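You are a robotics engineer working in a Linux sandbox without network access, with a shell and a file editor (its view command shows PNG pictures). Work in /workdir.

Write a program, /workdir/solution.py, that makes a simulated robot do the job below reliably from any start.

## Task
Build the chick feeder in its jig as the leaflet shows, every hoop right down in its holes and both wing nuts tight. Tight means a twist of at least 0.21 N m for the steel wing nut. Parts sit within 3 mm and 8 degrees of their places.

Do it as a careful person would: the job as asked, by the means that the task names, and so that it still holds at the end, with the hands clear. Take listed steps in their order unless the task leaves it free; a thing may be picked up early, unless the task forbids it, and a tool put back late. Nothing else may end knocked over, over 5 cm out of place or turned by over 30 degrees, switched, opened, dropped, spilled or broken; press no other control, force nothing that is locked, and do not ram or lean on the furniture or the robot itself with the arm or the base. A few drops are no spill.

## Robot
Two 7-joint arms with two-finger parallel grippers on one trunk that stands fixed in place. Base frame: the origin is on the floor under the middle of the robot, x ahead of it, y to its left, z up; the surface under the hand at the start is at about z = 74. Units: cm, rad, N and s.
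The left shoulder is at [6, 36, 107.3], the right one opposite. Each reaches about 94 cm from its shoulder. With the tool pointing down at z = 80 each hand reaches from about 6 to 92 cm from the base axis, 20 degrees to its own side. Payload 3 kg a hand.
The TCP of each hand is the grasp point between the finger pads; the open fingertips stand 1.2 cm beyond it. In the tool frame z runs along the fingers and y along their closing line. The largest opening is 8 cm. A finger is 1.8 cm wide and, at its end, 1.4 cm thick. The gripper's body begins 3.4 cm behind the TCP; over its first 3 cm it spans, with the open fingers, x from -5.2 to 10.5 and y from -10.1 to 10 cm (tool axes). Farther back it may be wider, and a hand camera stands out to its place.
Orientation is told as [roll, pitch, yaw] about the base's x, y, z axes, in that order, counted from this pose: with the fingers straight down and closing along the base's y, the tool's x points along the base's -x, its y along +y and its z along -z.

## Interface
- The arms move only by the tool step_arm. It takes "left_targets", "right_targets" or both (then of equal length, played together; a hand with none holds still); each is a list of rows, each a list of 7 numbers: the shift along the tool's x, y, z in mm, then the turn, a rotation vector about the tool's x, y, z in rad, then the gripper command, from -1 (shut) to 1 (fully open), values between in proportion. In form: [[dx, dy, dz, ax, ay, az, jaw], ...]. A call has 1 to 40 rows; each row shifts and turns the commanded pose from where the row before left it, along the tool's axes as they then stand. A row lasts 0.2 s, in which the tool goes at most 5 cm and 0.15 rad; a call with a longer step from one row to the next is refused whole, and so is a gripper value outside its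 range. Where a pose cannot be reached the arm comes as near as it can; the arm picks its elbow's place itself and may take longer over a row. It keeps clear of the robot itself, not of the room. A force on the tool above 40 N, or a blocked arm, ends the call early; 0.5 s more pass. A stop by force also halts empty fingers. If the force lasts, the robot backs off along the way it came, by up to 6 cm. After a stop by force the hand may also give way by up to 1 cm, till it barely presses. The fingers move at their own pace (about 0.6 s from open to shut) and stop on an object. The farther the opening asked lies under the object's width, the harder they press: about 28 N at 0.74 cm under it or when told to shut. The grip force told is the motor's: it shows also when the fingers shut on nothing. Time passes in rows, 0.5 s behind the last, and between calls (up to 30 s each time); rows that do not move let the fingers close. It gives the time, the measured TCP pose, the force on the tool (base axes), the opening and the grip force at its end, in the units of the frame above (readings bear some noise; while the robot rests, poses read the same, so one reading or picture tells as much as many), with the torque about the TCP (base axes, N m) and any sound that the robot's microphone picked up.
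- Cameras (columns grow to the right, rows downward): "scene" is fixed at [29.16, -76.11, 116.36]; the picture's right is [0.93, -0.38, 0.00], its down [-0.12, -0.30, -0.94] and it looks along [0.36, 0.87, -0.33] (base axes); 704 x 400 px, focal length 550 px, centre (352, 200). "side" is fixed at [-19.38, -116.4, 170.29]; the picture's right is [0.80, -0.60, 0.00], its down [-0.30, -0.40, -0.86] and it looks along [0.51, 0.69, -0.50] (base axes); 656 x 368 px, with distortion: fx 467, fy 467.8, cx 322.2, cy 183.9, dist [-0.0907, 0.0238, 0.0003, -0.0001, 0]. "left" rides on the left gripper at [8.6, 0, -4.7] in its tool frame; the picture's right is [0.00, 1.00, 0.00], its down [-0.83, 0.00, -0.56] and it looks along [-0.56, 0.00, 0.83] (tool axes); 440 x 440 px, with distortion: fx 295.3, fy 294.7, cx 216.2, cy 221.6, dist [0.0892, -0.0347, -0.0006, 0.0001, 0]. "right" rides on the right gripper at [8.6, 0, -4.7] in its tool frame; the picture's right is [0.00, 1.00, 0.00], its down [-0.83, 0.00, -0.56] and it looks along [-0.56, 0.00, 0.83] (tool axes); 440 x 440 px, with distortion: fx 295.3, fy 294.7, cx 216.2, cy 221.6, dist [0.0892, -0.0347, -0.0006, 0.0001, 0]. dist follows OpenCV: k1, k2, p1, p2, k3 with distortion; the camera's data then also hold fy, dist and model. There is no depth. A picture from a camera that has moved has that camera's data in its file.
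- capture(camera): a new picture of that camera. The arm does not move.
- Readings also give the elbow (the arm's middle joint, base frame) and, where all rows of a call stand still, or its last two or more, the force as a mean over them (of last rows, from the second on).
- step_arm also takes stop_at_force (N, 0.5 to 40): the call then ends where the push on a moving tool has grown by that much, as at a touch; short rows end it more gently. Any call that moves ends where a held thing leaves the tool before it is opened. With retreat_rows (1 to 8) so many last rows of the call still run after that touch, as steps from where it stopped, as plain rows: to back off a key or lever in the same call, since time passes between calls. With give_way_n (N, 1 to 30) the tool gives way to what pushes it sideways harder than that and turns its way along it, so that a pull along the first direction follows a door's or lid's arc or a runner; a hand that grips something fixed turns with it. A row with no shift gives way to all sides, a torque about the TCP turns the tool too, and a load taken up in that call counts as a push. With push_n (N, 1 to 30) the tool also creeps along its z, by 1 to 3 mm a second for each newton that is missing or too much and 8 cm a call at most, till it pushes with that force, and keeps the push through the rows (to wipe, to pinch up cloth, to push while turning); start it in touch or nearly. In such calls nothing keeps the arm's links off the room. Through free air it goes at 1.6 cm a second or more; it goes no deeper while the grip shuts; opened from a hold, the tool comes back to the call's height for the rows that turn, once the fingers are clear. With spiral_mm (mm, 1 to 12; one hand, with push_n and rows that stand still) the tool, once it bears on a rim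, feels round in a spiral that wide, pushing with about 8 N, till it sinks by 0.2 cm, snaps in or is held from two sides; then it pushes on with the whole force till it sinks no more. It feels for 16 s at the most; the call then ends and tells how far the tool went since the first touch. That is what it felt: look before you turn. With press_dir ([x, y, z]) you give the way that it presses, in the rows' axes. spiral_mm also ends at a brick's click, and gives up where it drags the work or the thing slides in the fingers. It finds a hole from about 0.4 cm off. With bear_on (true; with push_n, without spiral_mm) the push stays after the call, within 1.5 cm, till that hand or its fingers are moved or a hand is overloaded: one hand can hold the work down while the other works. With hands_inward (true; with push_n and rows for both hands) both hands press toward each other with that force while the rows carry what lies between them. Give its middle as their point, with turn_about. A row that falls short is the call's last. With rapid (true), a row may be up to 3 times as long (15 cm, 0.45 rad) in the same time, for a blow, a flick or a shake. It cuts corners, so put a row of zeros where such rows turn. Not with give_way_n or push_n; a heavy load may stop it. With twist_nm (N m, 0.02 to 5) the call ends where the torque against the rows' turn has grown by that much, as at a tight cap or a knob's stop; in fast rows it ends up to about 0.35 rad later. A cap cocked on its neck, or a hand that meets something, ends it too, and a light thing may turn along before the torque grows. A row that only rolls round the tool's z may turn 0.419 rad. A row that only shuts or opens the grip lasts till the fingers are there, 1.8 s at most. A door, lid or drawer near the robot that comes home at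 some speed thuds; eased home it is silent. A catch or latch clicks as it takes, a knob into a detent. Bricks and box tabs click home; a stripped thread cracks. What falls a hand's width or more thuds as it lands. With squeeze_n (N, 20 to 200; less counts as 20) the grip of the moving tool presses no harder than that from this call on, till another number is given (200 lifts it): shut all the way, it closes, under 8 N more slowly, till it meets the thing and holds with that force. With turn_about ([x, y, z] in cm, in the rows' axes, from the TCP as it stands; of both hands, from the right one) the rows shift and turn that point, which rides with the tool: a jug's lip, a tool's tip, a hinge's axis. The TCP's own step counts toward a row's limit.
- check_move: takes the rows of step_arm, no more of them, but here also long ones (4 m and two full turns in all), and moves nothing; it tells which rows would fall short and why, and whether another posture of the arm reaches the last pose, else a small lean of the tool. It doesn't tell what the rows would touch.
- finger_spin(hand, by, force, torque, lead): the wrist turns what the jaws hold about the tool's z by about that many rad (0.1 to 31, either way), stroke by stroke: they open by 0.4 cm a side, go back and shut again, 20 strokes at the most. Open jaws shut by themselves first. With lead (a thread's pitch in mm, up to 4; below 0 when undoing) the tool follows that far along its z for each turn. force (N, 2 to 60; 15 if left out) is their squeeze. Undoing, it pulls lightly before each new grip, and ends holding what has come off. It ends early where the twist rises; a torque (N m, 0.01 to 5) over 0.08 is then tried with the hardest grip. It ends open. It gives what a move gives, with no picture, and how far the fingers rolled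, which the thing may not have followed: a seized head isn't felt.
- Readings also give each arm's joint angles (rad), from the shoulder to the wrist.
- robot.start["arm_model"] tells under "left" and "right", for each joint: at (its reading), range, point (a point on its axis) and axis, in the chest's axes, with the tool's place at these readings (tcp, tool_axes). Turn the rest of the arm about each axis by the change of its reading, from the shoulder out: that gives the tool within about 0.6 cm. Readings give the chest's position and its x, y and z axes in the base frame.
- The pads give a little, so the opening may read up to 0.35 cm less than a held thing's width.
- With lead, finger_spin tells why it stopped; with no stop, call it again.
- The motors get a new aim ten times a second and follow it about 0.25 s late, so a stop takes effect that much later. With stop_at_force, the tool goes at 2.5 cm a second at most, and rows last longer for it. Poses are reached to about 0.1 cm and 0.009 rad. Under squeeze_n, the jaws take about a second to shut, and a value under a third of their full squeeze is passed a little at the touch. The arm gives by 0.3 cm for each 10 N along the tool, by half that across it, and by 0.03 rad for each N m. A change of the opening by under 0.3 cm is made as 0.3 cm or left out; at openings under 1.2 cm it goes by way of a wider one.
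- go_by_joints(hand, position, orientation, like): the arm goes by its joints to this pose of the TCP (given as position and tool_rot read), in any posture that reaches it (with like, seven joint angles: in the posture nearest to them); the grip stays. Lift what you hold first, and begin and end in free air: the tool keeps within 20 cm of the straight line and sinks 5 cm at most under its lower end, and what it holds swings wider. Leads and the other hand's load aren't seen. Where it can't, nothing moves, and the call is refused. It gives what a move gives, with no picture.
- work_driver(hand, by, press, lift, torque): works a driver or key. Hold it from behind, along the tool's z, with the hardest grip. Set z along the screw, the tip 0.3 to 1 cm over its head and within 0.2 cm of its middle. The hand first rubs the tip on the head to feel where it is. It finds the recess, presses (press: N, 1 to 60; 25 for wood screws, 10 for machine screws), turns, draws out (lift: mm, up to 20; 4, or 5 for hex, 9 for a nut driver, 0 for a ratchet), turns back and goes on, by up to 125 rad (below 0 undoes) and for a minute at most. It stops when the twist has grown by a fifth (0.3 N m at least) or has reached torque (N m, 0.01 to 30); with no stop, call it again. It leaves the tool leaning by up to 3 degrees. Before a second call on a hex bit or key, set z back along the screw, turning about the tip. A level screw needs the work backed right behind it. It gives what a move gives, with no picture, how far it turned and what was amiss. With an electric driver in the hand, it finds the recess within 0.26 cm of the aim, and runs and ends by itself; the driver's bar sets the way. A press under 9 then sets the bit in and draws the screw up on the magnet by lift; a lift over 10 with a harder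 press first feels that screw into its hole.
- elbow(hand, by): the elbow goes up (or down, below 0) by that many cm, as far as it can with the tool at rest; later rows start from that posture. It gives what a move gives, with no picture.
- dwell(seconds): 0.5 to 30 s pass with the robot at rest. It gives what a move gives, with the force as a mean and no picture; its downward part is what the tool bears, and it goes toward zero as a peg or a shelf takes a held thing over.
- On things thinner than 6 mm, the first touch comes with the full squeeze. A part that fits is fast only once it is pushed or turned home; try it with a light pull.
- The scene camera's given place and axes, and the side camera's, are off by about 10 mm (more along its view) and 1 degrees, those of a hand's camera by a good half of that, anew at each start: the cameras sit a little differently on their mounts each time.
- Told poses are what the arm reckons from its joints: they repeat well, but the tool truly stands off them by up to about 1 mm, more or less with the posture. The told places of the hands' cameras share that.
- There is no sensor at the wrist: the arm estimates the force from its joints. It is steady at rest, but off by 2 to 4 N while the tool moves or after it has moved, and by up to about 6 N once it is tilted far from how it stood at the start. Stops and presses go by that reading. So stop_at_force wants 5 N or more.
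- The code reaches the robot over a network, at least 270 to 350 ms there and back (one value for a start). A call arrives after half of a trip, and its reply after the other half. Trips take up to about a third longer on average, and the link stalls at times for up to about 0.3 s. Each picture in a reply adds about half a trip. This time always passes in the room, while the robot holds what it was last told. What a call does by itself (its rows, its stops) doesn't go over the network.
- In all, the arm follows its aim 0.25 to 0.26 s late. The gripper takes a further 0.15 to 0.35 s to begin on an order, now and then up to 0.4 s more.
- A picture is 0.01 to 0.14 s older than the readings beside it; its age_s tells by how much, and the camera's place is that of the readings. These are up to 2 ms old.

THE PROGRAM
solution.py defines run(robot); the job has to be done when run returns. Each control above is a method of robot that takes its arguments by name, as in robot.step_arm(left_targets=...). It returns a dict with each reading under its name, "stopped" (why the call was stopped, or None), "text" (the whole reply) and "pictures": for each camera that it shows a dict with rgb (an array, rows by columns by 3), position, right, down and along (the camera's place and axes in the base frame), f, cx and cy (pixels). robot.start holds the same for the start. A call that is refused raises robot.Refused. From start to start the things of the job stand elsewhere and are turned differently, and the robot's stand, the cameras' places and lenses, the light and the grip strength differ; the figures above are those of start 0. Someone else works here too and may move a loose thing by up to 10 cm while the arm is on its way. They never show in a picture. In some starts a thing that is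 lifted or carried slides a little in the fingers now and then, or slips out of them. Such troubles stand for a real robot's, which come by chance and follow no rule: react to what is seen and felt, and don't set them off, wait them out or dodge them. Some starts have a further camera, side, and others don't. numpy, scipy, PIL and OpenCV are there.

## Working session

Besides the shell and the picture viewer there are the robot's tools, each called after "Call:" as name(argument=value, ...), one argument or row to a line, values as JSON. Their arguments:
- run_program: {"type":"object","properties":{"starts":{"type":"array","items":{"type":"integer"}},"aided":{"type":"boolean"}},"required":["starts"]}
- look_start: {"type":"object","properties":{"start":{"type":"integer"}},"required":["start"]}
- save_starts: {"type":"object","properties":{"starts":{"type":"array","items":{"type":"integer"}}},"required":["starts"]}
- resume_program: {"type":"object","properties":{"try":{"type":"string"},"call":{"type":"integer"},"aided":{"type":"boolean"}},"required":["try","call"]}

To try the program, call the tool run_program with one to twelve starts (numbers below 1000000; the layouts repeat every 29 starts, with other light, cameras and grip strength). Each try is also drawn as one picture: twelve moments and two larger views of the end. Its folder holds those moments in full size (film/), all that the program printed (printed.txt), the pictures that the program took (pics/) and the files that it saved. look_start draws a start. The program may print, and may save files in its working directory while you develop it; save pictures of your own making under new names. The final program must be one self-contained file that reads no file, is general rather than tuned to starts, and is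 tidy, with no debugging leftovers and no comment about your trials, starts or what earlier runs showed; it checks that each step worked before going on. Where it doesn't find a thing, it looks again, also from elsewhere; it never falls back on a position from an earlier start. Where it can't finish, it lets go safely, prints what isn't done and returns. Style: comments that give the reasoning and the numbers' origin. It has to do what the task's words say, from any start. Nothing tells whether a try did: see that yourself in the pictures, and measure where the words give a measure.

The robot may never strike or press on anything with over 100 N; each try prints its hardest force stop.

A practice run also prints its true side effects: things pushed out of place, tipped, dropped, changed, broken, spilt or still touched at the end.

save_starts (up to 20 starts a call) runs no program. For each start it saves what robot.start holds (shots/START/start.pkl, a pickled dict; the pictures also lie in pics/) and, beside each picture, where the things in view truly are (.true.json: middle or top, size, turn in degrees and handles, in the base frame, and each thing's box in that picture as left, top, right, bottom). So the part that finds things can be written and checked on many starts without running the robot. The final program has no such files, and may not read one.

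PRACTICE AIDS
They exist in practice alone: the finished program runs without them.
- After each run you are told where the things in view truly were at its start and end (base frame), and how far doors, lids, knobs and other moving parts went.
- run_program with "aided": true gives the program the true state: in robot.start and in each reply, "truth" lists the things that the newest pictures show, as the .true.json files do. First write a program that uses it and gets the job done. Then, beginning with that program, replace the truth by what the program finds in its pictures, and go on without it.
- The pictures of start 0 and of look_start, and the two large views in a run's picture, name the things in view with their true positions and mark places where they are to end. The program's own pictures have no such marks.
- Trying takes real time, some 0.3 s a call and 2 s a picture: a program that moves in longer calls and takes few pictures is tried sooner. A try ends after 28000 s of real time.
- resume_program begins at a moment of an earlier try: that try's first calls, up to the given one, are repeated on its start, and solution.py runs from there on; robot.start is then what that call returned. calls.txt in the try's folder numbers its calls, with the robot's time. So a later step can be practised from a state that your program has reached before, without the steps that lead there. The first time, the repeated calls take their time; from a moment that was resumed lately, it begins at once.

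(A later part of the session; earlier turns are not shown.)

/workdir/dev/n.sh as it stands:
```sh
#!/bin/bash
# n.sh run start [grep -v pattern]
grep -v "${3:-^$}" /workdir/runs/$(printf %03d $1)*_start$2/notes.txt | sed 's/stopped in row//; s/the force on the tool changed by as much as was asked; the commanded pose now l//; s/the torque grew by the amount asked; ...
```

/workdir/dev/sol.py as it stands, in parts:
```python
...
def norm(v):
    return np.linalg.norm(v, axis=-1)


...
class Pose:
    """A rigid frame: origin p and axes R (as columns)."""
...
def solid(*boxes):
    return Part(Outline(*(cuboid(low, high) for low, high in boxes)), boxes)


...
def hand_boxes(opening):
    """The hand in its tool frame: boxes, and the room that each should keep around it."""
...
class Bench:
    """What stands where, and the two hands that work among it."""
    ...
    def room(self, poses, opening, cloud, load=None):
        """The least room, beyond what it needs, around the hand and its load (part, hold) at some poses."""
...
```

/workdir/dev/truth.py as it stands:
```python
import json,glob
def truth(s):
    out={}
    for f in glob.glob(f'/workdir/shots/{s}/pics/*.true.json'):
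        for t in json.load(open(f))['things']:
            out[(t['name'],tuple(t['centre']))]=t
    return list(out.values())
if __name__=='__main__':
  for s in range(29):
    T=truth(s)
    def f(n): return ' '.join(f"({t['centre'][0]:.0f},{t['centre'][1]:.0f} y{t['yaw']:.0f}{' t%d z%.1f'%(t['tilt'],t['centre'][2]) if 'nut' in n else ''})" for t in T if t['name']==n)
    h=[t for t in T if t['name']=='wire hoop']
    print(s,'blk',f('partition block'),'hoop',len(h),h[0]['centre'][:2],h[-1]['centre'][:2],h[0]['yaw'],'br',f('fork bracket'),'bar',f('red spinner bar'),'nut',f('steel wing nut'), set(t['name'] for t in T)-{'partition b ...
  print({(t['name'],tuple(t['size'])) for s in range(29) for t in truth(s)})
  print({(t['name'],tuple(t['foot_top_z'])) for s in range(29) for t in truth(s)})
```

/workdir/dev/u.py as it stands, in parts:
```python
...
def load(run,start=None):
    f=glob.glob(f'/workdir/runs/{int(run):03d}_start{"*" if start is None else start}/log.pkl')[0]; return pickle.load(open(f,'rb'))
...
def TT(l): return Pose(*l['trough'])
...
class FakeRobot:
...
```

```bash
cd /workdir && for s in "38 145" "38 146" "36 126"; do echo "== $s"; W=150 dev/n.sh $s 'trough left\|trough right' | awk '/plan bar/{f=1} f' | grep -v "hold bar 0.9" | head -24;  W=200 dev/n.sh $s | grep "inspect bracket" | tail -4; done
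```

```text
== 38 145
2106 #251 plan bar ('right', np.float64(6.9), array([ 82.6, -13.3,  74.8]))
2112 #253 refit bar 0.99 180 moved [ 0.09 -0.03 -0.02] 0.0
2119 #254 refit bar 0.94 24 moved [ 0.    0.01 -0.  ] 0.0
2121 #254 grip 1.66
2135 #256 probe [0. 0. 0.] False 0.47 F [ 1.6  1.9 -1.2]
2137 #256 STOP  9 (right hand):  [ 64.05 -10.82  88.03] F[-0.7 -0.5  0.1]
2137 #256 home True 0.86 F [-0.7 -0.5  0.1]
2139 #257 hold bar 0.88 [-0.   -0.01 -0.16] [ 0.   1.2 -0.2]
2144 #257 probe [0. 0. 0.] False 0.39 F [ 0.2 -0.7 -1.4]
2147 #257 STOP  9 (right hand):  [ 64.09 -10.86  88.1 ] F[-1.6  0.2 -0.9]
2147 #257 home True 0.96 F [-1.6  0.2 -0.9]
2149 #258 hold bar 0.86 [ 0.01  0.01 -0.4 ] [-0.   2.5  0.1]
2154 #258 probe [0.09 0.   0.  ] False 0.43 F [-0.8  0.1 -1.4]
2156 #258 STOP  9 (right hand):  [ 64.06 -10.87  88.07] F[-2.  -1.5  0. ]
2156 #258 home True 0.90 F [-2.  -1.5  0. ]
2166 #259 probe [0.045 0.078 0.   ] False 0.39 F [ 0.8  0.3 -2.2]
2169 #259 STOP  9 (right hand):  [ 64.07 -10.93  88.08] F[-1.6  0.2 -0.6]
2169 #259 home True 0.97 F [-1.6  0.2 -0.6]
2171 #260 hold bar 0.84 [-0.05 -0.01 -1.21] [-0.   6.1 -0.1]
2176 #260 probe [-0.045  0.078  0.   ] False 0.44 F [ 0.5  1.1 -2.2]
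2178 #260 STOP  8 (right hand):  [ 64.09 -11.1   88.42] F[ 0.1  0.1 -3.4]
2178 #260 home True 1.08 F [ 0.1  0.1 -3.4]
2185 #261 probe [-0.09  0.    0.  ] False 0.36 F [ 0.1 -0.2 -1.4]
2188 #261 STOP  8 (right hand):  [ 64.08 -11.01  88.08] F[-3.3  0.3 -0.6]
1807 #222 inspect bracket 0.52 [ 0.12 -0.05 -0.06] [-0.1 -0.3  6.4] [([63.9, -17.4, 81.7], -84.0, 0)]
1822 #225 inspect bracket 0.73 [ 0.19 -0.04  0.09] [ 0.4 -0.4  6.5] [([63.9, -17.4, 81.7], -84.0, 0)]
1849 #230 inspect bracket 0.48 [ 0.1  -0.04 -0.04] [ 0.1 -0.3  4.6] [([64.0, -17.4, 81.7], -85.0, 0)]
1864 #233 inspect bracket 0.79 [ 0.22 -0.03  0.07] [ 0.1 -0.3  5. ] [([64.0, -17.4, 81.7], -85.0, 0)]
== 38 146
2054 #235 plan bar ('right', np.float64(3.0), array([ 84.1, -35.4,  74.8]))
2062 #237 refit bar 0.98 100 moved [ 0.03 -0.05  0.03] 0.1
2068 #238 refit bar 0.89 59 moved [ 0.01  0.   -0.06] 0.1
2070 #238 grip 1.66
2086 #240 probe [0. 0. 0.] False 0.45 F [-0.1 -1.1 -0.4]
2089 #240 STOP  9 (right hand):  [ 59.01 -16.27  88.21] F[-0.2 -0.2  0.6]
2089 #240 home True 0.78 F [-0.2 -0.2  0.6]
2091 #241 hold bar 0.76 [ 0.01 -0.    0.46] [ 0.  -2.4 -0.1]
2097 #241 probe [0. 0. 0.] False 0.39 F [ 0.3 -0.8  0.1]
2099 #241 STOP  6 (right hand):  [ 59.23 -16.31  88.51] F[-0.4 -1.1  0.5]
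2099 #241 home True 1.37 F [-0.4 -1.1  0.5]
2108 #242 probe [0.09 0.   0.  ] False 0.39 F [ 0.5 -0.8 -0.8]
2110 #242 STOP  5 (right hand):  [ 59.13 -16.18  88.77] F[ 1.4 -1.   0.4]
2110 #242 home True 1.47 F [ 1.4 -1.   0.4]
2120 #243 probe [0.045 0.078 0.   ] False 0.38 F [ 0.3 -1.8 -0.6]
2123 #243 STOP  10 (right hand): the force on the tool changed by as much as was asked; the commanded pose now  [ 58.93 -16.26  88.09] F[-3.8 -1.9  2.
2123 #243 home True 0.78 F [-3.8 -1.9  2.4]
2132 #244 probe [-0.045  0.078  0.   ] False 0.40 F [ 0.1 -0.7 -0.4]
2135 #244 STOP  11 (right hand): the force on the tool changed by as much as was asked; the commanded pose now  [ 59.09 -16.36  88.02] F[ 0.6 -0.1  0.
2135 #244 home True 0.61 F [ 0.6 -0.1  0.4]
2137 #245 hold bar 0.65 [-0.    0.01  0.64] [-0.1 -1.3  0.1]
2141 #246 hold bar 0.82 [-0.02  0.01 -0.47] [-0.1  2.8  0.2]
2148 #246 probe [-0.09  0.    0.  ] False 0.47 F [ 0.7 -0.5 -0.4]
2150 #246 STOP  7 (right hand):  [ 59.08 -16.36  88.28] F[-0.3 -0.7 -1.2]
1725 #203 inspect bracket 0.49 [ 0.07 -0.    0.  ] [0.1 2.9 7.4] [([58.9, -27.3, 81.7], -83.0, 0)]
1740 #206 inspect bracket 0.65 [0.02 0.02 0.01] [-0.1  0.2  7.9] [([58.9, -27.3, 81.7], -83.0, 0)]
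1767 #211 inspect bracket 0.47 [ 0.09 -0.04 -0.01] [0.1 2.  6.3] [([58.9, -27.3, 81.7], -84.0, 0)]
1782 #214 inspect bracket 0.67 [ 0.03 -0.01  0.01] [-0.3  0.2  7.7] [([58.9, -27.3, 81.7], -84.0, 0)]
== 36 126
1852 #206 plan bar ('right', np.float64(3.2), array([40.3, -7.4, 74.8]))
1857 #208 refit bar 0.98 162 moved [-0.   -0.02 -0.06] 0.1
1863 #209 refit bar 0.93 53 moved [ 0.    0.01 -0.03] 0.0
1865 #209 grip 1.66
1878 #211 probe [0. 0. 0.] False 0.37 F [ 1.2 -1.   1.8]
1881 #211 STOP  11 (right hand): the force on the tool changed by as much as was asked; the commanded pose now  [58.93 -1.46 87.53] F[-2.7 -0.8 -2.6]
1881 #211 home True 0.44 F [-2.7 -0.8 -2.6]
1890 #212 probe [0. 0. 0.] False 0.38 F [ 1.9 -0.1  0. ]
1893 #212 STOP  11 (right hand): the force on the tool changed by as much as was asked; the commanded pose now  [59.02 -1.52 87.62] F[-1.7 -1.3  3.1]
1893 #212 home True 0.56 F [-1.7 -1.3  3.1]
1902 #213 probe [0.09 0.   0.  ] False 0.41 F [-0.9  0.5  0.7]
1906 #213 STOP  10 (right hand): the force on the tool changed by as much as was asked; the commanded pose now  [58.99 -1.51 87.63] F[ 0.8 -3.1  3.9]
1906 #213 home True 0.59 F [ 0.8 -3.1  3.9]
1914 #214 probe [0.045 0.078 0.   ] False 0.40 F [ 1.2 -1.5  1.3]
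1917 #214 STOP  12 (right hand): the force on the tool changed by as much as was asked; the commanded pose now  [58.93 -1.49 87.61] F[ 2.6 -1.2 -0.3]
1917 #214 home True 0.61 F [ 2.6 -1.2 -0.3]
1927 #215 probe [-0.045  0.078  0.   ] False 0.42 F [ 0.9 -0.5 -0.1]
1930 #215 STOP  11 (right hand): the force on the tool changed by as much as was asked; the commanded pose now  [58.94 -1.53 87.64] F[ 1.2 -0.1 -0.1]
1930 #215 home True 0.64 F [ 1.2 -0.1 -0.1]
1940 #216 probe [-0.09  0.    0.  ] False 0.39 F [ 0.9 -2.2  1.3]
1943 #216 STOP  12 (right hand): the force on the tool changed by as much as was asked; the commanded pose now  [58.91 -1.57 87.49] F[-2.5 -1.5 -1.7]
1943 #216 home True 0.51 F [-2.5 -1.5 -1.7]
1953 #217 probe [-0.045 -0.078  0.   ] False 0.36 F [-0.6 -0.3  0.9]
1956 #217 STOP  12 (right hand): the force on the tool changed by as much as was asked; the commanded pose now  [58.89 -1.48 87.56] F[-2.6 -0.2 -1.5]
1112 #161 inspect bracket 0.55 [ 0.03  0.02 -0.02] [ 0.  -0.3  1.1] [([59.1, 18.4, 81.7], 91.0, 0)]
1130 #164 inspect bracket 0.69 [ 0.04 -0.05  0.01] [-0.1  0.3  0.5] [([59.1, 18.4, 81.7], 91.0, 0)]
1568 #184 inspect bracket 0.53 [ 0.09 -0.08 -0.02] [-0.1  2.   2.7] [([58.8, -12.5, 81.7], -88.0, 0)]
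1584 #187 inspect bracket 0.65 [ 0.11 -0.02  0.04] [ 0.3 -0.6  2.6] [([58.8, -12.5, 81.7], -88.0, 0)]
```

```bash
cd /workdir && W=190 dev/n.sh 38 146 | awk '$1>1660 && $1<1830' ; awk '$1>1740 && $1<1770' runs/038_start146/trace.txt | grep ' r ' | cut -c1-150
```

```text
1666 #193 stroke 2021 44->-45 w 1.28 M -0.01 F [ 0.5 -1.3 -0.1]
1670 #194 trough right [ 0.03 -0.04  0.  ] -0.05
1670 #194 wings [0.69, 0.7, 0.33, 0.38] [-0.04 -0.01 -0.61] -134 [([58.9, -28.5, 76.7], 48.0, 0)]
1678 #194 stroke 2114 45->-1 w 2.98 M 0.07 F [-0.1  1.7 -1.4]
1681 #195 trough right [0.01 0.01 0.01] 0.10
1681 #195 inspect bracket 0.44 [ 0.11 -0.04  0.12] [-0.1  1.   8. ] [([58.8, -27.4, 81.7], -82.0, 0)]
1696 #198 inspect bracket 0.69 [ 0.11 -0.06  0.04] [-0.1 -0.   7.9] [([58.8, -27.4, 81.7], -82.0, 0)]
1696 #198 straighten bracket
1696 #198 plan bracket ('right', np.float64(2.1), array([ 59. , -28.5,  75.4]))
1702 #200 refit bracket 0.62 283 moved [ 0.08 -0.04 -0.03] 1.2
1709 #201 refit bracket 0.63 227 moved [-0.01 -0.01 -0.02] 0.2
1711 #201 grip 0.19
1711 #202 trough right [ 0.02 -0.14  0.01] -0.11
1725 #203 trough right [ 0.01  0.16 -0.02] 0.27
1725 #203 inspect bracket 0.49 [ 0.07 -0.    0.  ] [0.1 2.9 7.4] [([58.9, -27.3, 81.7], -83.0, 0)]
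1740 #206 inspect bracket 0.65 [0.02 0.02 0.01] [-0.1  0.2  7.9] [([58.9, -27.3, 81.7], -83.0, 0)]
1740 #206 straighten bracket
1740 #206 plan bracket ('right', np.float64(2.1), array([ 59.1, -28.4,  75.4]))
1745 #208 refit bracket 0.61 283 moved [ 0.03 -0.07 -0.04] 1.8
1752 #209 refit bracket 0.64 229 moved [-0.02 -0.01 -0.05] 0.4
1754 #209 grip 0.19
1754 #210 trough right [ 0.04 -0.15  0.01] -0.16
1767 #211 trough right [-0.02  0.17 -0.02] 0.14
1767 #211 inspect bracket 0.47 [ 0.09 -0.04 -0.01] [0.1 2.  6.3] [([58.9, -27.3, 81.7], -84.0, 0)]
1782 #214 inspect bracket 0.67 [ 0.03 -0.01  0.01] [-0.3  0.2  7.7] [([58.9, -27.3, 81.7], -84.0, 0)]
1782 #214 straighten bracket
1782 #214 plan bracket ('right', np.float64(2.1), array([ 59.1, -28.3,  75.4]))
1788 #216 refit bracket 0.63 283 moved [ 0.01 -0.05 -0.03] 2.3
1794 #217 refit bracket 0.63 229 moved [-0.03 -0.04 -0.02] 0.4
1796 #217 grip 0.19
1796 #218 trough right [ 0.03 -0.18  0.02] -0.09
1809 #219 trough right [-0.04  0.14 -0.02] 0.11
1809 #219 wings [0.76, 0.76, 0.76, 0.64] [-0.03  0.01 -0.66] 180 [([59.1, -28.5, 76.7], 0.0, 0)]
1815 #219 tighten 45 w 1.34
1818 #219     loaded 17 w 1.63 F [-3.  -2.1 -0.9]
1819 #219     twist 0.39
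1821 #220 trough right [-0.03  0.03  0.01] 0.08
1821 #220 wings [0.7, 0.7, 0.47, 0.39] [-0.06  0.01 -0.61] 144 [([59.1, -28.5, 76.7], -37.0, 0)]
1827 #220 tighten 34 w 1.25
1743.6 r [ 59.42 -30.14  94.33] [0.1 0.  7.8] o3.97 F[ 0.6 -0.3 -1.2] M[ 0.08  0.03 -0.03] travel<take<straighten<make_sure
1745.4 r [ 58.53 -24.36  91.33] [0.1 0.  7.9] o3.97 F[ 0.3 -1.8  0.8] M[ 0.28 -0.03  0.13] travel<take<straighten<make_sure
1747.1 r [ 58.67 -24.29  91.32] [0.2 0.  6.4] o3.97 F[ 0.3  0.1 -0.4] M[ 0.12 -0.02  0.09] move<take<straighten<make_sure
1750.1 r [ 58.72 -24.29  85.84] [0.2 0.1 6. ] o3.97 F[ 1.  -0.9  1.4] M[0.28 0.15 0.06] move<take<straighten<make_sure
1751.6 r [ 58.71 -24.32  85.15] [0.1 0.1 6. ] o3.97 F[1.5 0.  1.2] M[0.23 0.11 0.13] settle<take<straighten<make_sure
1753.6 r [ 58.69 -24.41  85.17] [0.1 0.1 6.3] o0.19 F[ 1.3 -2.6  0.1] M[0.09 0.14 0.33] grip<take<straighten<make_sure
1755.8 r [ 58.83 -24.42  85.17] [-0.1  0.4  0.6] o0.32 F[-4.8 -4.7  0.2] M[0.1  0.03 0.49] straighten<make_sure<screw_on<<lambda>
1757.9 r [ 58.87 -24.38  85.15] [-0.1  0.2  0.4] o0.77 F[ 0.9 -1.5  1.1] M[ 0.32 -0.07 -0.04] grip<let_go<leave_in<straighten
1759.4 r [ 58.87 -24.38  85.15] [-0.1  0.2  0.4] o3.97 F[ 0.8 -1.5  1.1] M[ 0.32 -0.08 -0.04] grip<let_go<leave_in<straighten
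1762.2 r [ 58.99 -24.29  90.59] [ 0.1 -0.2 -0.1] o3.97 F[-0.2  1.4 -1.9] M[ 0.12  0.02 -0.02] move<let_go<leave_in<straighten
1766.9 r [ 59.09 -28.34  82.49] [  0.  -25.2  89.9] o3.97 F[ 0.3 -1.6 -1. ] M[0.22 0.08 0.12] travel<look<<lambda><make_sure
```

```bash
cd /workdir && for d in runs/03[678]_start*; do echo "$(basename $d) $(awk '/stroke/{f=1} f' $d/notes.txt | grep -E 'inspect bracket|straighten br|tighten|stroke 21[0-9][0-9]' | sed -E 's/^ *[0-9]+ #[0-9]+ //; s/inspect bracket ([0-9.]+).*\], (-?[0-9.]+), [0-9]+\)\]/I\1:\2/; s/straighten bracket/STR/; s/tighten.*/t/; s/stroke.* M ([-0-9.]+) .*/(\1)/; s/ +/ /g' | tr '\n' ' ')"; done | grep 'I0' | cut -c1-200
```

```text
036_start124 I0.51:92.0 I0.72:92.0 t t t t t t t t I0.58:-88.0 I0.71:-88.0 t t t t t 
036_start125 I0.47:90.0 I0.69:90.0 t t t t t t t 
036_start126 I0.55:91.0 I0.69:91.0 t t t t t t t t t t I0.53:-88.0 I0.65:-88.0 t t t t t t t t t t 
036_start127 I0.49:90.0 I0.68:90.0 t t t t t t t t I0.55:-91.0 I0.66:-91.0 t t t t t 
036_start128 I0.63:93.0 I0.71:93.0 t 
036_start129 I0.43:89.0 I0.65:89.0 t t t t t 
036_start130 I0.49:90.0 I0.63:90.0 t t t t t t t t t t I0.56:-83.0 I0.71:-83.0 STR I0.62:-91.0 I0.72:-91.0 t t t t t 
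036_start131 I0.57:92.0 I0.67:92.0 t t t t t t t t 
036_start132 I0.51:90.0 I0.71:90.0 t t t t t t t t t I0.52:-82.0 I0.67:-82.0 STR I0.65:-90.0 t t t t t t t t t t 
036_start133 I0.53:89.0 I0.70:89.0 t t t t t t t I0.47:-83.0 I0.61:-83.0 STR I0.56:-90.0 I0.67:-90.0 t t t t t 
036_start134 I0.52:91.0 I0.56:91.0 t t t t t t t t t t t t t t t t t I0.54:-82.0 I0.65:-82.0 STR I0.53:-90.0 I0.68:-90.0 t t t t t t t t 
036_start135 I0.52:92.0 I0.65:92.0 t t t t t t t 
037_start127 I0.49:92.0 I0.70:92.0 t t t t t t t t I0.60:-90.0 I0.73:-90.0 t t t t t t t t t t t t t t t t t t t t t t t t t t t t t t t t t t t t 
037_start128 I0.62:92.0 I0.75:92.0 t t t t t I0.55:-88.0 I0.69:-88.0 t t t t t t t t 
037_start129 I0.51:90.0 I0.72:90.0 t t t t t t t I0.55:-87.0 I0.78:-87.0 STR I0.59:-90.0 I0.75:-90.0 t t t t t t t 
037_start131 I0.54:89.0 I0.70:89.0 t t t t t t t t t I0.49:-87.0 I0.74:-87.0 STR I0.50:-90.0 I0.73:-90.0 t t t t t 
037_start135 I0.53:90.0 I0.69:90.0 t t t t t t t t I0.58:-87.0 I0.71:-87.0 STR I0.64:-90.0 I0.69:-90.0 t t t t t 
038_start136 (-0.10) I0.48:91.0 I0.65:91.0 t t (0.16) I0.55:-83.0 I0.66:-83.0 STR I0.57:-89.0 I0.68:-89.0 t t 
038_start137 (-0.08) I0.53:93.0 I0.70:93.0 STR I0.55:91.0 I0.73:91.0 t t t t (0.06) I0.62:-87.0 I0.68:-87.0 STR I0.64:-88.0 I0.70:-88.0 t t t t t 
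038_start139 (-0.13) I0.54:93.0 I0.66:93.0 t t t t (0.14) I0.58:-89.0 I0.72:-89.0 t t t 
038_start140 I0.57:90.0 I0.71:90.0 t t t t t t t t (-0.16) I0.52:-88.0 I0.68:-88.0 STR I0.56:-89.0 I0.69:-89.0 t t t 
038_start141 (-0.02) I0.58:93.0 I0.68:93.0 STR I0.55:91.0 I0.70:91.0 t t t (-0.10) I0.54:-88.0 I0.74:-88.0 STR I0.53:-89.0 I0.71:-89.0 t t 
038_start142 (-0.01) (0.08) I0.49:95.0 I0.68:95.0 STR I0.54:91.0 I0.70:91.0 t t t (0.13) I0.56:-85.0 I0.67:-85.0 STR I0.52:-88.0 I0.64:-88.0 t t 
038_start144 (-0.06) I0.48:89.0 I0.72:89.0 t t t (-0.08) I0.59:-84.0 I0.67:-84.0 STR I0.58:-86.0 I0.70:-86.0 STR I0.58:-88.0 I0.71:-88.0 t t t 
038_start145 (-0.07) I0.57:94.0 I0.70:94.0 STR I0.61:92.0 I0.73:92.0 t t t (-0.01) I0.54:-83.0 I0.69:-83.0 STR I0.52:-84.0 I0.73:-84.0 STR I0.48:-85.0 I0.79:-85.0 STR t t t t t 
038_start146 (-0.09) I0.62:88.0 I0.72:88.0 t t t (0.07) I0.44:-82.0 I0.69:-82.0 STR I0.49:-83.0 I0.65:-83.0 STR I0.47:-84.0 I0.67:-84.0 STR t t t t 
038_start147 (-0.27) I0.53:94.0 I0.71:94.0 STR I0.58:90.0 I0.72:90.0 t t (0.18) I0.51:-86.0 I0.67:-86.0 STR I0.52:-86.0 I0.70:-86.0 STR I0.51:-87.0 I0.70:-87.0 STR t t 
```

```bash
cd /workdir && for s in 136 146; do grep -n "STOP" runs/038_start$s/notes.txt | grep -v "as much as was asked\|torque grew" | awk '{print}' | grep -iv "STOP  [0-9]* (" | cut -c1-220 | head; done; for r in runs/03[678]_start*; do grep -h "STOP" $r/notes.txt | sed -E 's/.*hand\): //; s/\[.*//' | cut -c1-60; done | sort | uniq -c
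```

```text
17: 190 #34 STOP stopped in row 27 (left hand): the held thing left the tool; the commanded pose is now the measured one [44.67  6.63 79.11] F[-4.3 -1.  -1.5]
54: 346 #57 STOP stopped in row 11 (right hand): the force on the tool passed its limit at 40 N (the readings are from after th [ 58.86 -11.86  91.46] F[ 0.2 -1.1  1.2]
427:1804 #209 STOP stopped in row 6 (right hand): the held thing left the tool; the commanded pose is now the measured one [ 82.6  -22.74  94.83] F[-0.6 -0.2 -0.1]
16: 178 #34 STOP stopped in row 1 (right hand): the force on the tool passed its limit at 40 N (the readings are from after the [ 40.22 -13.7   75.25] F[ 0.1 -0.2 -0.6]
     16 the force on the tool changed by as much as was asked (hand 
    620 the force on the tool changed by as much as was asked; the c
      5 the force on the tool passed its limit at 40 N (the readings
      1 the force on the tool passed its limit at 44 N (the readings
     15 the held thing left the tool; the commanded pose is now the 
     14 the torque grew by the amount asked; the commanded pose is n
```

```bash
cd /workdir && for r in runs/03[678]_start*; do grep -B2 -A1 -H "passed its limit" $r/notes.txt | sed -E 's/runs.//; s/.notes.txt//; s/stopped in row//; s/the force on the tool passed its limit at//; s/\(the readings[^[]*//' | cut -c1-170; done; awk '$1>335 && $1<350' runs/038_start136/trace.txt | cut -c1-150;  awk '$1>170 && $1<181' runs/038_start146/trace.txt | cut -c1-150
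```

```text
036_start128-chest position: [0.02, 0.01, 107.3]
036_start128-chest axes: [[1.0, -0.0001, -0.0001], [0.0001, 1.0, -0.0001], [0.0001, 0.0001, 1.0]]
036_start128:1517 #239 STOP  2 (right hand):  40 N [ 43.05 -34.36  98.92] F[ 1.5 -1.8 -1. ]
036_start128:1520 #239 STOP  2 (left hand):  40 N [ 43.04 -34.78  97.92] F[ 0.3 -1.9 -0.9]
036_start128-1523 #239 STUCK left out of reach at [ 42.35 -36.3   93.63] for [ 39.952 -41.765  77.908] [ 0.4    1.101  0.988  1.344 -0.798  0.688 -0.201] s: [-0.342, -0.6
--
036_start128-chest axes: [[1.0, 0.0, 0.0], [0.0, 1.0, 0.0001], [0.0, -0.0001, 1.0]]
036_start128-stops so far: 2, the hardest at 40 N
036_start128:1525 #239 STOP  3 (right hand):  40 N [ 42.95 -35.8   97.4 ] F[-0.3 -1.9  0.4]
037_start127-1022 #130 stroke 945 45->-45 w 0.26 M 0.17 F [18.5 12.5 -0.3]
037_start127-1029 #131 shut swing 45 w 0.26 off [-0.778  0.458  0.006] rot [-0.  -0.3 -0. ] F [ 2.3 17.6  4. ] nut [([58.9, -28.7, 77.0], 136.0, 0)] want [ 58.905 -28.385
037_start127:1034 #131 STOP  12 (right hand):  44 N [ 59.7  -27.65  77.8 ] F[ 1.9 -0.2  0.6]
037_start127-1034 #131 stroke 1035 45->-38 w 0.26 M 0.05 F [ 1.9 -0.2  0.6]
038_start136- 334 #57 refit partition 0.91 40 moved [-0.02  0.   -0.01] 0.1
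038_start136- 336 #57 grip 0.15
038_start136: 346 #57 STOP  11 (right hand):  40 N [ 58.86 -11.86  91.46] F[ 0.2 -1.1  1.2]
038_start136- 346 #59 trough right [-0.01 -0.03 -0.01] -0.02
038_start146- 177 #34 STOP  8 (right hand): the force on the tool changed by as much as was asked; the commanded pose now l [ 40.23 -13.69  75.25] F[ 0.1 -0.4  0.2]
038_start146- 177 #34 ground 0.01 [ 0.1 -0.4  0.2]
038_start146: 178 #34 STOP  1 (right hand):  40 N [ 40.22 -13.7   75.25] F[ 0.1 -0.2 -0.6]
038_start146- 178 #34 grip 2.88
 336.0 l [53.67 36.72 77.86] [  0.1   0.1 -16.9] o0.15 F[-0.5 -0.9 -0.4] M[-0.07  0.02 -0.01] grip<take<pick<build_in
 338.0 l [53.68 36.73 79.84] [  0.1   0.1 -16.8] o0.15 F[-0.5  0.1 -1.7] M[-0.1  -0.01 -0.12] move<pick<build_in<<lambda>
 342.3 l [63.84 -2.74 84.9 ] [ 0.   0.1 -0.2] o0.15 F[ 0.3 -1.4 -0.2] M[ 0.08  0.01 -0.09] travel<insert<build_in<<lambda>
 346.2 r [ 58.86 -11.86  91.46] [  0.5 -19.2  60.7] o7.98 F[ 0.2 -1.1  1.2] M[0.01 0.12 0.12] travel<watch_from<insert<build_in
 170.1 r [ 40.16 -13.8   78.77] [  0.    0.2 -48.2] o4.19 F[-0.1 -0.4  0.1] M[ 0.01 -0.07 -0.07] move<take<pick<stand_up
 172.2 r [ 40.2  -13.73  75.93] [  0.    0.2 -48.1] o4.19 F[-0.7  0.2  1.2] M[ 0.12  0.11 -0.13] move<take<pick<stand_up
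 173.6 r [ 40.21 -13.72  75.41] [  0.    0.2 -48.1] o4.19 F[-0.4  0.   0.2] M[-0.04 -0.01  0.05] settle<take<pick<stand_up
 176.7 r [ 40.23 -13.69  75.25] [  0.    0.2 -48.2] o4.19 F[ 0.1 -0.4  0.2] M[0.29 0.06 0.07] press<take<pick<stand_up
 178.0 r [ 40.22 -13.7   75.25] [  0.    0.2 -48.1] o2.88 F[ 0.1 -0.2 -0.6] M[-0.02 -0.1   0.03] grip<take<pick<stand_up
 179.9 r [ 40.24 -13.74  77.31] [  0.    0.2 -48.2] o2.85 F[-1.1  0.3 -2. ] M[ 0.04 -0.07 -0.09] move<pick<stand_up<<lambda>
```

```bash
cd /workdir && for r in runs/0{1[7-9],2*,31,32,33,34,36,37,38}_start*; do [ -f $r/notes.txt ] && grep -H "left the tool\|slipped" $r/notes.txt | sed -E 's/runs.//; s/.notes.txt//; s/stopped in row//; s/the held thing left the tool[^[]*//; s/ F\[.*//' | awk '/STOP/{p=$0; next} {print p " " $(NF-5); p=""}' ; done 2>/dev/null| cut -c1-120; cat dev/e21.py; cat dev/e20.py
```

```text
021_start5: 139 #29 STOP  20 (right hand): [39.77 20.65 84.82] nut
022_start0: 240 #41 STOP  1 (right hand): [ 49.39 -41.96  77.05] nut
022_start1: 724 #106 STOP  14 (left hand): [58.77  4.95 79.85] nut
023_start11: 249 #44 STOP  5 (right hand): [ 43.84 -11.89  77.2 ] nut
023_start11: 312 #55 STOP  3 (right hand): [ 43.92 -11.95  76.27] nut
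025_start0: 200 #36 STOP  17 (right hand): [ 57.97 -13.66  81.06] nut
025_start7: 274 #46 STOP  4 (left hand): [53.08 20.85 84.88] partition
026_start0: 250 #41 STOP  12 (right hand): [ 43.06 -13.56  79.35] jaws
026_start0: 312 #50 STOP  15 (right hand): [ 41.09 -13.61  78.9 ] the
026_start6: 179 #36 STOP  4 (right hand): [ 72.31 -23.8   86.72] the
031_start114: 786 #138 STOP  9 (right hand): [ 57.54 -29.2   97.34] the
031_start116: 256 #41 STOP  10 (right hand): [ 39.71 -13.67  76.69] the
031_start122: 835 #147 STOP  13 (left hand): [52.48  0.68 93.34] of
031_start123: 174 #34 STOP  15 (right hand): [40.01 -6.63 78.78] of
031_start123:1234 #179 STOP  24 (right hand): [ 59.01 -23.69  93.43] jaws
036_start134: 146 #29 STOP  25 (right hand): [44.39 -0.48 85.26] nut
037_start124: 195 #34 STOP  30 (left hand): [39.24 -0.74 79.4 ] nut
037_start124: 290 #48 STOP  6 (right hand): [73.36 -9.54 93.41] bracket
037_start124: 349 #59 STOP  9 (right hand): [ 63.28 -14.58  93.42] bracket
038_start136: 190 #34 STOP  27 (left hand): [44.67  6.63 79.11] nut
038_start136:1804 #209 STOP  6 (right hand): [ 82.6  -22.74  94.83] bar
038_start138: 220 #41 STOP  5 (right hand): [ 74.06 -27.22  85.71] nut
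038_start138: 267 #48 STOP  12 (right hand): [52.27 -7.88 84.87] nut
038_start140: 316 #55 STOP  3 (left hand): [49.53 20.7  86.87] partition
038_start142:1221 #178 STOP  12 (right hand): [ 52.29 -21.14  84.49] nut
038_start142:1338 #195 STOP  8 (right hand): [ 39.72 -21.06  78.16] nut
038_start142:2102 #246 STOP  4 (right hand): [ 77.78 -21.58  88.83] bar
038_start145:1348 #190 STOP  1 (right hand): [ 39.34 -13.52  78.18] nut
# drop partitions and brackets at random points of their carry
def main(robot):
    B=Bench(robot); prepare(B); mark(B,'ready')
    rng=np.random.default_rng(int(abs(B.left.pose.p[0]*1000+B.left.mount[0]*1e5)))
    for kind,seats in (('partition',PARTITION_SEATS[0]),('partition',PARTITION_SEATS[1]),('bracket',BRACKET_SEATS[0]),('bracket',BRACKET_SEATS[1])):
      try:
        hl=HANDLING[kind]; ch=plan_seating(B,loose(B,kind),seats)
        if not ch: continue
        h,t,hold,seat=ch
        pick(B,h,t,hold,hl)
        goal=h.trough @ seat.shifted((hl.entry + 0.4) * Z + seat.R @ hl.lead) @ h.hold.inv()
        B.make_way(h,goal); path=B.route(h,goal); path+=path[-1:]*3
        k=int(rng.integers(0,len(path)-3))
        if k>36: h.follow(path[:k-10]); path=path[k-10:]; k=10
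        rows=h.rows(path[:k+4],h.aim)
        for r in rows[k:]: r[6]=-0.6
        h.read(robot.step_arm(**{h.side+'_targets':rows})); h.aim=h.pose; h.jaw=1.6; h.held=None
        at=path[min(k+2,len(path)-1)]@h.hold
        t.pose=h.pose@h.hold; t.holder=None; mark(B,'mishap:%d'%B.things.index(t))
        B.things.remove(t); x,y=t.pose.p[:2]; TAG[0]='drop'
        h2=B.left if y>0 else B.right
        overview(B,h2,[(min(x,78),y-7,26),(min(x,78),y+7,10)],34); 
        T=[q for l in LOG[-2:] for q in l['truth'] if kind in q['name'] and 'block' not in q['name'] and all(norm(np.array(q['centre'])-u.middle)>3.3 for u in B.things if u.name in (kind,'lost '+kind))]
        if not T: print(kind,'lost'); continue
        q=T[0]; c=np.array(q['centre'])
        print(kind[:4],'%d/%d'%(k,len(path)),np.round(at.p-B.trough.pose.p),'->',np.round(c-[*B.trough.pose.p[:2],74],1),q['yaw'],q['tilt'])
        hh=max(c[2]-74,0.3)
        u=B.add('lost '+kind,BLOB if kind=='partition' else BLOB2,Pose(c)); TAG[0]='close'
        hand=max(B.hands, key=lambda hand: min(hand.slack(Pose(c + 8 * Z, down())), 8) - norm(hand.aim.p - c) / 8)
        close_looks(B,hand,u,c,3,19 if kind=='partition' else 24); TAG[0]=''
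      except (Mishap,Trouble) as e: print(e); TAG[0]=''
    TAG[0]='survey2'
    for h in B.hands: overview(B,h,[(x,y*h.sign,p) for x,y,p in ((48, 8, 22), (48, 33, 22), (74, 30, 26), (74, 6, 28), (76, 4, 4))])
    mark(B,'end')
BLOB=solid(([-2,-2,-.1],[2,2,.1])); BLOB2=solid(([-3,-3,-2],[3,3,3]))
# the real job, from the start or from a restored state
BB=[None]; DEPTH=[0]; SKIP=[0,99]
_persist=persist
def dev_persist(B,step):
    BB[0]=B
    if DEPTH[0]==0:
        SKIP[0]-=1
        if SKIP[0]>=0: return
        SKIP[1]-=1
        if SKIP[1]<0: raise Trouble('enough')
    DEPTH[0]+=1
    try: return _persist(B,step)
    finally: DEPTH[0]-=1
_find_again=find_again
def dev_find_again(B,t):
    mark(B,'mishap:%d'%(B.things.index(t) if t in B.things else -1)); print('  at',np.round(t.pose.p,1),'t',NOW[0]); return _find_again(B,t)
def main(robot):
    global persist,Bench,find_again
    persist=dev_persist; find_again=dev_find_again
    if robot.start['time_s']>1:
        S=min(STATES,key=lambda S:abs(S['t']-robot.start['time_s'])); B=restore(robot,S); Bench=lambda r:B
        n=sum(t.seat is not None for t in B.things)-1
        SKIP[0]=(2+n if n or all(t.part is NUT for t in B.things if t.name=='nut') else 1); SKIP[1]=S['n']
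        if n==14 and S['n']==1: SKIP[0]+=1
        if S['label'].startswith('mishap:'):
            try: _find_again(B,B.things[int(S['label'][7:])])
            except Trouble as e: print(e); return
    job(robot)
    B=BB[0]
    B.left.look(); print([t['tilt'] for t in truths(B.left,'hoop')], NOW[0])
```

```bash
cd /workdir && cat src/20_view.py; sed -n 1,60p src/40_trough.py
```

```text
# ------------------------------------------------------------------ pictures

class View:
    """One picture of a hand camera, with that camera's calibrated place."""

    def __init__(self, picture, mount, opening, hues, hands):
        self.rgb = np.asarray(picture["rgb"])
        self.opening, self.hues = opening, hues
        self.hands = hands               # as boxes, where they were when it was taken
        u, _, vt = np.linalg.svd(np.column_stack([picture[k] for k in ("right", "down", "along")]))
        self.told = Pose(picture["position"], u @ vt)
        self.K = np.array([[picture["f"], 0, picture["cx"]],
                           [0, picture.get("fy", picture["f"]), picture["cy"]], [0, 0, 1.0]])
        self.dist = np.array(picture.get("dist", np.zeros(5)), float)
        self.cam = self.told.nudged(mount)
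        # Logarithms make contrasts the same in light and shade; the 12 keeps
        # the grain of the darkest parts down.
        self.logs = np.log(self.rgb.astype(np.float32) + 12)
        self.bright = self.logs.mean(2)

    def gradients(self):
        """The change per pixel, across and down, of brightness and of two hues, as shares of the brightness."""
        red, green, blue = cv2.split(self.rgb.astype(np.float32))
        light = (red + green + blue) / 3
        level = cv2.GaussianBlur(light, (0, 0), 2.0) + 12
        # Shadows and grain change the brightness alone, so the hues count more.
        hues = [(one - other) / (cv2.GaussianBlur(light, (0, 0), 0.7) + 12) for one, other in ((red, blue), (red, green))]
        hues = cv2.GaussianBlur(np.dstack(hues), (0, 0), 0.9)
        light = cv2.GaussianBlur(light, (0, 0), 0.6)
        return [np.dstack([cv2.Sobel(light, -1, i, j) / level, cv2.Sobel(hues, -1, i, j) * np.float32([1.5, 0.7])]) / 8
                for i, j in ((1, 0), (0, 1))]

    def hue(self):
        """Log red over blue and log red over green."""
        logs = np.log(cv2.GaussianBlur(self.rgb.astype(np.float32), (0, 0), 0.8) + 12)
        return logs[..., :1] - logs[..., [2, 1]]

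    def material(self, name):
        """From -1 to 1: how much each pixel looks like a material.  Warmth is 0 for steel and 1 for the bench."""
        steel, bench = self.hues
        warmth = (self.hue[..., 0] - steel[0]) / (bench[0] - steel[0])
        red = (self.hue[..., 1] - bench[1] - 0.25) / 0.1
        likeness = {"steel": (0.55 - warmth) / 0.2, "paper": (0.65 - warmth) / 0.15, "red": red,
                    "pine": np.minimum((warmth - 1.33) / 0.2, -red)}[name]
        return np.clip(likeness, -1, 1).astype(np.float32)

    def project(self, points):
        q = (np.asarray(points, float) - self.cam.p) @ self.cam.R
        depth = np.maximum(q[..., 2], 1e-3)
        x, y = np.clip(q[..., 0] / depth, -1.3, 1.3), np.clip(q[..., 1] / depth, -1.3, 1.3)
        r2, (k1, k2, p1, p2, k3) = x * x + y * y, self.dist
        gain = 1 + r2 * (k1 + r2 * (k2 + r2 * k3))
        u = x * gain + 2 * p1 * x * y + p2 * (r2 + 2 * x * x)
        v = y * gain + p1 * (r2 + 2 * y * y) + 2 * p2 * x * y
        return np.stack([self.K[0, 0] * u + self.K[0, 2], self.K[1, 1] * v + self.K[1, 2]], -1)

    def on_level(self, pixels, z):
        """Where the pixels' rays meet the height z."""
        pixels = np.asarray(pixels, float)
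        xy = cv2.undistortPoints(pixels.reshape(-1, 1, 2), self.K, self.dist).reshape(-1, 2)
        rays = np.c_[xy, np.ones(len(xy))] @ self.cam.R.T
        points = self.cam.p + rays * ((z - self.cam.p[2]) / np.minimum(rays[:, 2], -1e-3))[:, None]
        return points.reshape(pixels.shape[:-1] + (3,))

    def shows(self, pixels, border=4, fingers=True):
        """True for pixels in the picture and not behind the hand's own fingers."""
        u, v = pixels[..., 0], pixels[..., 1]
        rows, columns = self.bright.shape
        inside = (u > border) & (u < columns - border) & (v > border) & (v < rows - border)
        # The fingers fill the rows from 305 down.  Their inner edges lie 26 px
        # from the middle column per cm of half opening; 14 px covers the mount's error.
        between = np.abs(u - self.K[0, 2]) < 13 * self.opening - 14
        return inside & ((v < 305) | between | (not fingers))

    def sample(self, image, points):
        uv = self.project(points).astype(np.float32)
        return cv2.remap(image, uv[..., 0], uv[..., 1], cv2.INTER_LINEAR, borderMode=cv2.BORDER_REPLICATE)


def patch(pose, half_x, half_y, step):
    """A grid of points in a pose's xy plane, indexed [x, y]."""
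    nx, ny = int(round(half_x / step)), int(round(half_y / step))
    x, y = np.meshgrid(np.arange(-nx, nx + 1) * step, np.arange(-ny, ny + 1) * step, indexing="ij")
    return pose(np.stack([x, y, 0 * x], -1))


def dark_dots(view, z, diameter):
    """Places at the height z of round spots that are darker than all around them."""
    distance = norm(view.on_level(view.K[:2, 2], z) - view.cam.p)
    sigma = float(np.clip(0.33 * diameter * view.K[0, 0] / distance, 1.0, 4.0))
    g = cv2.GaussianBlur(view.bright, (0, 0), sigma)
    xx, yy, xy = (cv2.Sobel(g, cv2.CV_32F, i, j, ksize=3) / 4 for i, j in ((2, 0), (0, 2), (1, 1)))
    # The Hessian's smaller eigenvalue is large for a dot and near zero for a line.
    strength = ((xx + yy) / 2 - np.hypot((xx - yy) / 2, xy)) * sigma ** 2
    peaks = (strength == cv2.dilate(strength, np.ones((5, 5)))) & (strength > 0.02)
    pixels = np.argwhere(peaks)[np.argsort(-strength[peaks])][:, ::-1].astype(float)
    pixels = pixels[view.shows(pixels)][:150]
    return view.on_level(pixels, z) if len(pixels) else np.zeros((0, 3))


def dot_centre(view, guess, diameter):
    """The centroid of a dark round spot near a place, or None if there is none."""
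    place = np.array(guess, float)
    for _ in range(4):
        grid = patch(Pose(place), 1.1 * diameter, 1.1 * diameter, diameter / 16)
        radius = norm(grid - place) / diameter
        level = np.exp(view.sample(view.bright, grid))
        around, core = np.median(level[(radius > 0.85) & (radius < 1.05)]), np.percentile(level[radius < 0.6], 10)
        if core > 0.8 * around:
            return None
        # Clipped, so that light that falls into part of a hole does not pull the centroid.
        weight = np.clip((0.87 * around - level) / (0.87 * around - max(core, 0.55 * around)), 0, 1) * (radius < 0.92)
        place = (grid * weight[..., None]).sum((0, 1)) / weight.sum()
    return place if norm(place - guess) < 0.7 * diameter else None

# ------------------------------------------------ calibrating on the trough

# The dark side of the two shut pads and the ends of the white fingers beside them, in the tool frame.
SHUT_PADS = Outline(*(edge([0.9, y, -0.35], [0.9, y, 0.85], spacing=0.1) for y in (-0.821, 0.821)),
                    edge([0.9, -0.65, 1.022], [0.9, 0.65, 1.022], spacing=0.1),
                    *(edge([0.9, 0.92 * k, 1.04], [0.9, 1.22 * k, 1.04], spacing=0.04) for k in (-1, 1)))


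def see_holes(view, trough):
    """Pairs (index, pixel) of the rim's holes that show near where a trough pose puts them."""
    found = []
    for i, place in enumerate(trough(HOLES)):
        if view.shows(view.project(place), 8):
            centre = dot_centre(view, place, HOLE_DIAMETER)
            if centre is not None:
                found.append((i, view.project(centre)))
    return found


def search_trough(view, rim_z):
    """Looks for the hole pattern anywhere in a picture; returns a rough pose and the holes seen."""
    dots = dark_dots(view, rim_z, HOLE_DIAMETER)
    if len(dots) < 13:
        return None, []
    tree, design, best = cKDTree(dots), np.c_[HOLES[:, :2], np.ones(16)], (13, None, None, None)
    # Any two dots may be the end holes of a row.  The camera is not calibrated yet,
    # so the scale may be 10 % off, and an affine map takes up the skew.
    for a, b in np.argwhere(np.abs(norm(dots[:, None] - dots[None]) / (7 * HOLE_PITCH) - 1) < 0.1):
        along = (dots[b] - dots[a]) / (7 * HOLE_PITCH)
        places = dots[a] + (HOLES - HOLES[0])[:, :2] @ [along, np.cross(Z, along)]
        for reach in (0.7, 0.35, 0.25):
            gap, index = tree.query(places)
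            near = gap < reach
            if near.sum() < 11:
                break
            affine = np.linalg.lstsq(design[near], dots[index[near]], rcond=None)[0]
            places = design @ affine
        else:
            score = np.sum(1 - gap[near])
            if score > best[0] and np.sum(near[:2]) and np.sum(near[-2:]):
                best = (score, affine, near, index)
    _, affine, near, index = best
    if affine is None:
        return None, []
    order = np.arange(16) if affine[0, 1] > 0 else np.arange(16)[::-1]
    seen = [(order[i], dot_centre(view, dots[index[i]], HOLE_DIAMETER)) for i in np.flatnonzero(near)]
    return flat(affine[2], bearing(affine[0]) % 180), [(i, view.project(c)) for i, c in seen if c is not None]


def fit_mount(sightings, trough, pads=None):
    """Fits the trough's pose and the camera's mount to holes seen from several sides.

    pads: a picture, the pads' edge points in it and what match_edges found for them.
    """
    def errors(v):
        holes = flat(v[:3], v[3])(HOLES)
        out = [v[4:7] / 3, v[7:] / 0.06]   # a weak pull toward the told mount
        for view, seen in sightings:
            view.cam = view.told.nudged(v[4:])
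            out.append((view.project(holes[[i for i, _ in seen]]) - [uv for _, uv in seen]).ravel())
```

```bash
cd /workdir && for d in runs/035_start*; do echo "$(basename $d | cut -c10-): $(grep -E '^(part|brac)' $d/printed.txt | sed 's/  */ /g; s/\[ /[/g; s/ \]/]/g' | tr '\n' '|')"; done; python -c "import cv2; print(cv2.__version__, cv2.createLineSegmentDetector())"
```

```text
0: part 10/14 [-0. 6. 7.] -> [-0.4 5.6 6.3] -85.0 48|part 1/16 [-10. 18. 10.] -> [-11.8 21.9 3.2] -100.0 0|brac 6/13 [0. -18. 6.] -> [-1.6 -18.8 4.9] -93.0 90|
1: part 7/14 [-0. 6. 10.] -> [0.1 9. 1.8] -20.0 90|part 1/16 [-7. 20. 10.] -> [-9.9 19.7 1.1] 81.0 115|brac 3/21 [4. -24. 4.] -> [3.6 -28.7 6.2] 6.0 0|brac 9/14 [0. -17. 1.] -> [0.3 -6.2 6.6] 90.0 109|
10: part 9/16 [0. 6. 10.] -> [-0. 8.1 1.8] 0.0 90|part 8/19 [1. 6. 10.] -> [1.4 14.2 2.8] -90.0 57|brac 6/20 [1. -5. 4.] -> [-4.8 -27. 2.] 60.0 90|brac 1/17 [14. -25. 4.] -> [4.5 -26. 2.] -111.0 90|
12: partition lost|brac 9/15 [-0. 17. 1.] -> [-5.3 14.8 6.2] -169.0 67|brac 9/15 [-0. -17. 1.] -> [0. -15.4 7.7] -93.0 0|
13: part 2/14 [-9. 18. 10.] -> [-10.9 21.5 3.2] -111.0 0|brac 14/18 [0. 17. 1.] -> [0.1 15.4 7.7] 90.0 0|brac 4/25 [10. -17. 4.] -> [-0.7 -23.3 2.9] -98.0 90|
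15: partition lost|brac 8/22 [-2. -3. 4.] -> [-4.6 -26.8 2.] 86.0 90|brac 7/14 [0. -17. 4.] -> [-10.6 -11.7 4.1] 180.0 99|
2: part 2/15 [-1. 24. 10.] -> [-0.9 32.5 4.] -89.0 14|part 0/17 [-1. 28. 10.] -> [-0.3 24.2 1.2] 90.0 117|brac 8/16 [-0. 17. 4.] -> [-2.9 11. 11.6] 99.0 0|brac 2/23 [-20. -22. 4.] -> [-21. -23.2 6.2] 156.0 0|
3: part 8/14 [-0. 6. 7.] -> [0. 1.7 1.8] -18.0 90|part 12/19 [0. -6. 10.] -> [0. -2.6 1.8] 90.0 90|brac 6/21 [-11. 8. 4.] -> [-8.7 2. 6.] 168.0 55|brac 0/13 [11. -3. 4.] -> [11. -2.1 6.2] -75.0 0|
4: part 13/17 [-0. 6. 7.] -> [0.4 5.6 6.2] -102.0 48|part 13/17 [0. -6. 7.] -> [0.2 -5.6 6.2] -90.0 45|brac 9/19 [2. 14. 8.] -> [10.3 -4.3 3.6] -159.0 90|brac 16/22 [-0. -17. 1.] -> [-0.6 -23.1 4.6] -93.0 74|
6: part 12/17 [-0. 6. 7.] -> [0.1 5.6 4.1] -90.0 1|part 14/18 [0. -6. 7.] -> [-0.2 -5.4 6.2] -90.0 48|brac 11/19 [0. 17. 4.] -> [-0. 7. 9.1] 90.0 57|brac 14/23 [-0. -18. 4.] -> [-13.1 -12. 3.] -4.0 90|
8: part 3/13 [-5. 9. 10.] -> [-9.1 12.2 3.4] -120.0 41|part 2/27 [-10. 17. 10.] -> [-10.8 18. 3.2] -128.0 2|brac 11/17 [0. 17. 1.] -> [-3. 22.7 4.5] 90.0 77|brac 0/14 [-14. -11. 4.] -> [-18.7 -3.8 2.] -138.0 90|
9: part 1/16 [-2. 33. 10.] -> [-2. 33.2 3.2] -83.0 0|brac 9/23 [3. -1. 4.] -> [17.5 -9. 2.] -77.0 90|brac 1/16 [-4. -31. 4.] -> [-5.5 -32.8 6.2] -31.0 0|
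4.12.0 < cv2.LineSegmentDetector 0x7f1369c58c10>
```

```bash
cd /workdir && cp -r src src_v6 && cat > dev/q.py <<'E'
from u import *
B=Bench(FakeRobot()); B.height=0
def hc(p,R,o):
    lo,hi,_=hand_boxes(o); return Pose(p,R)(solid(*zip(lo,hi)).cloud)
for s in (136,137,139,141):
    L=load(38,s); out=[]; last=None
    for i,l in enumerate(L):
        if l['at'] and (last is None or norm(l['p']-last)>1):
            last=l['p']; c=hc(*l['at']); T=TT(l)
            out.append('%s%.1f(%.0f,%.0f)'%(l['side'][0],B.room([Pose(l['p'],l['R'])],8,c),(l['at'][0]-T.p)[1],norm(l['at'][0]-l['p'])))
    print(s,' '.join(out))
E
cd dev && python q.py
```

```text
136 r-1.6(6,12) r-2.8(-6,12) r-1.7(10,12) r-1.7(7,12) r-1.6(4,12) r-1.6(1,12) r-1.6(-1,12) r-1.7(-4,12) r-1.6(-7,12) r-1.6(-10,12)
137 r-1.6(6,12) r-1.6(-5,12) r-1.5(10,12) r-1.6(7,12) r-1.6(4,12) r-1.6(2,12) r-1.5(-1,12) r-1.6(-4,12) r-1.6(-7,12) r-1.5(-10,14)
139 r-1.5(6,12) l-1.5(-6,12) r-1.6(10,12) r-1.6(7,12) r-1.5(4,12) r-1.5(1,12) r-1.6(-2,12) l0.9(-4,19) l-0.8(-4,18) l-0.6(-7,14) l-1.7(-10,12)
141 r-0.8(5,12) r-1.5(-6,12) r-1.6(10,12) r-1.7(7,12) r-1.7(4,12) r-1.6(1,12) r-1.6(-2,12) r-1.5(-4,14) l3.0(-7,20) l-0.0(-10,16)
```

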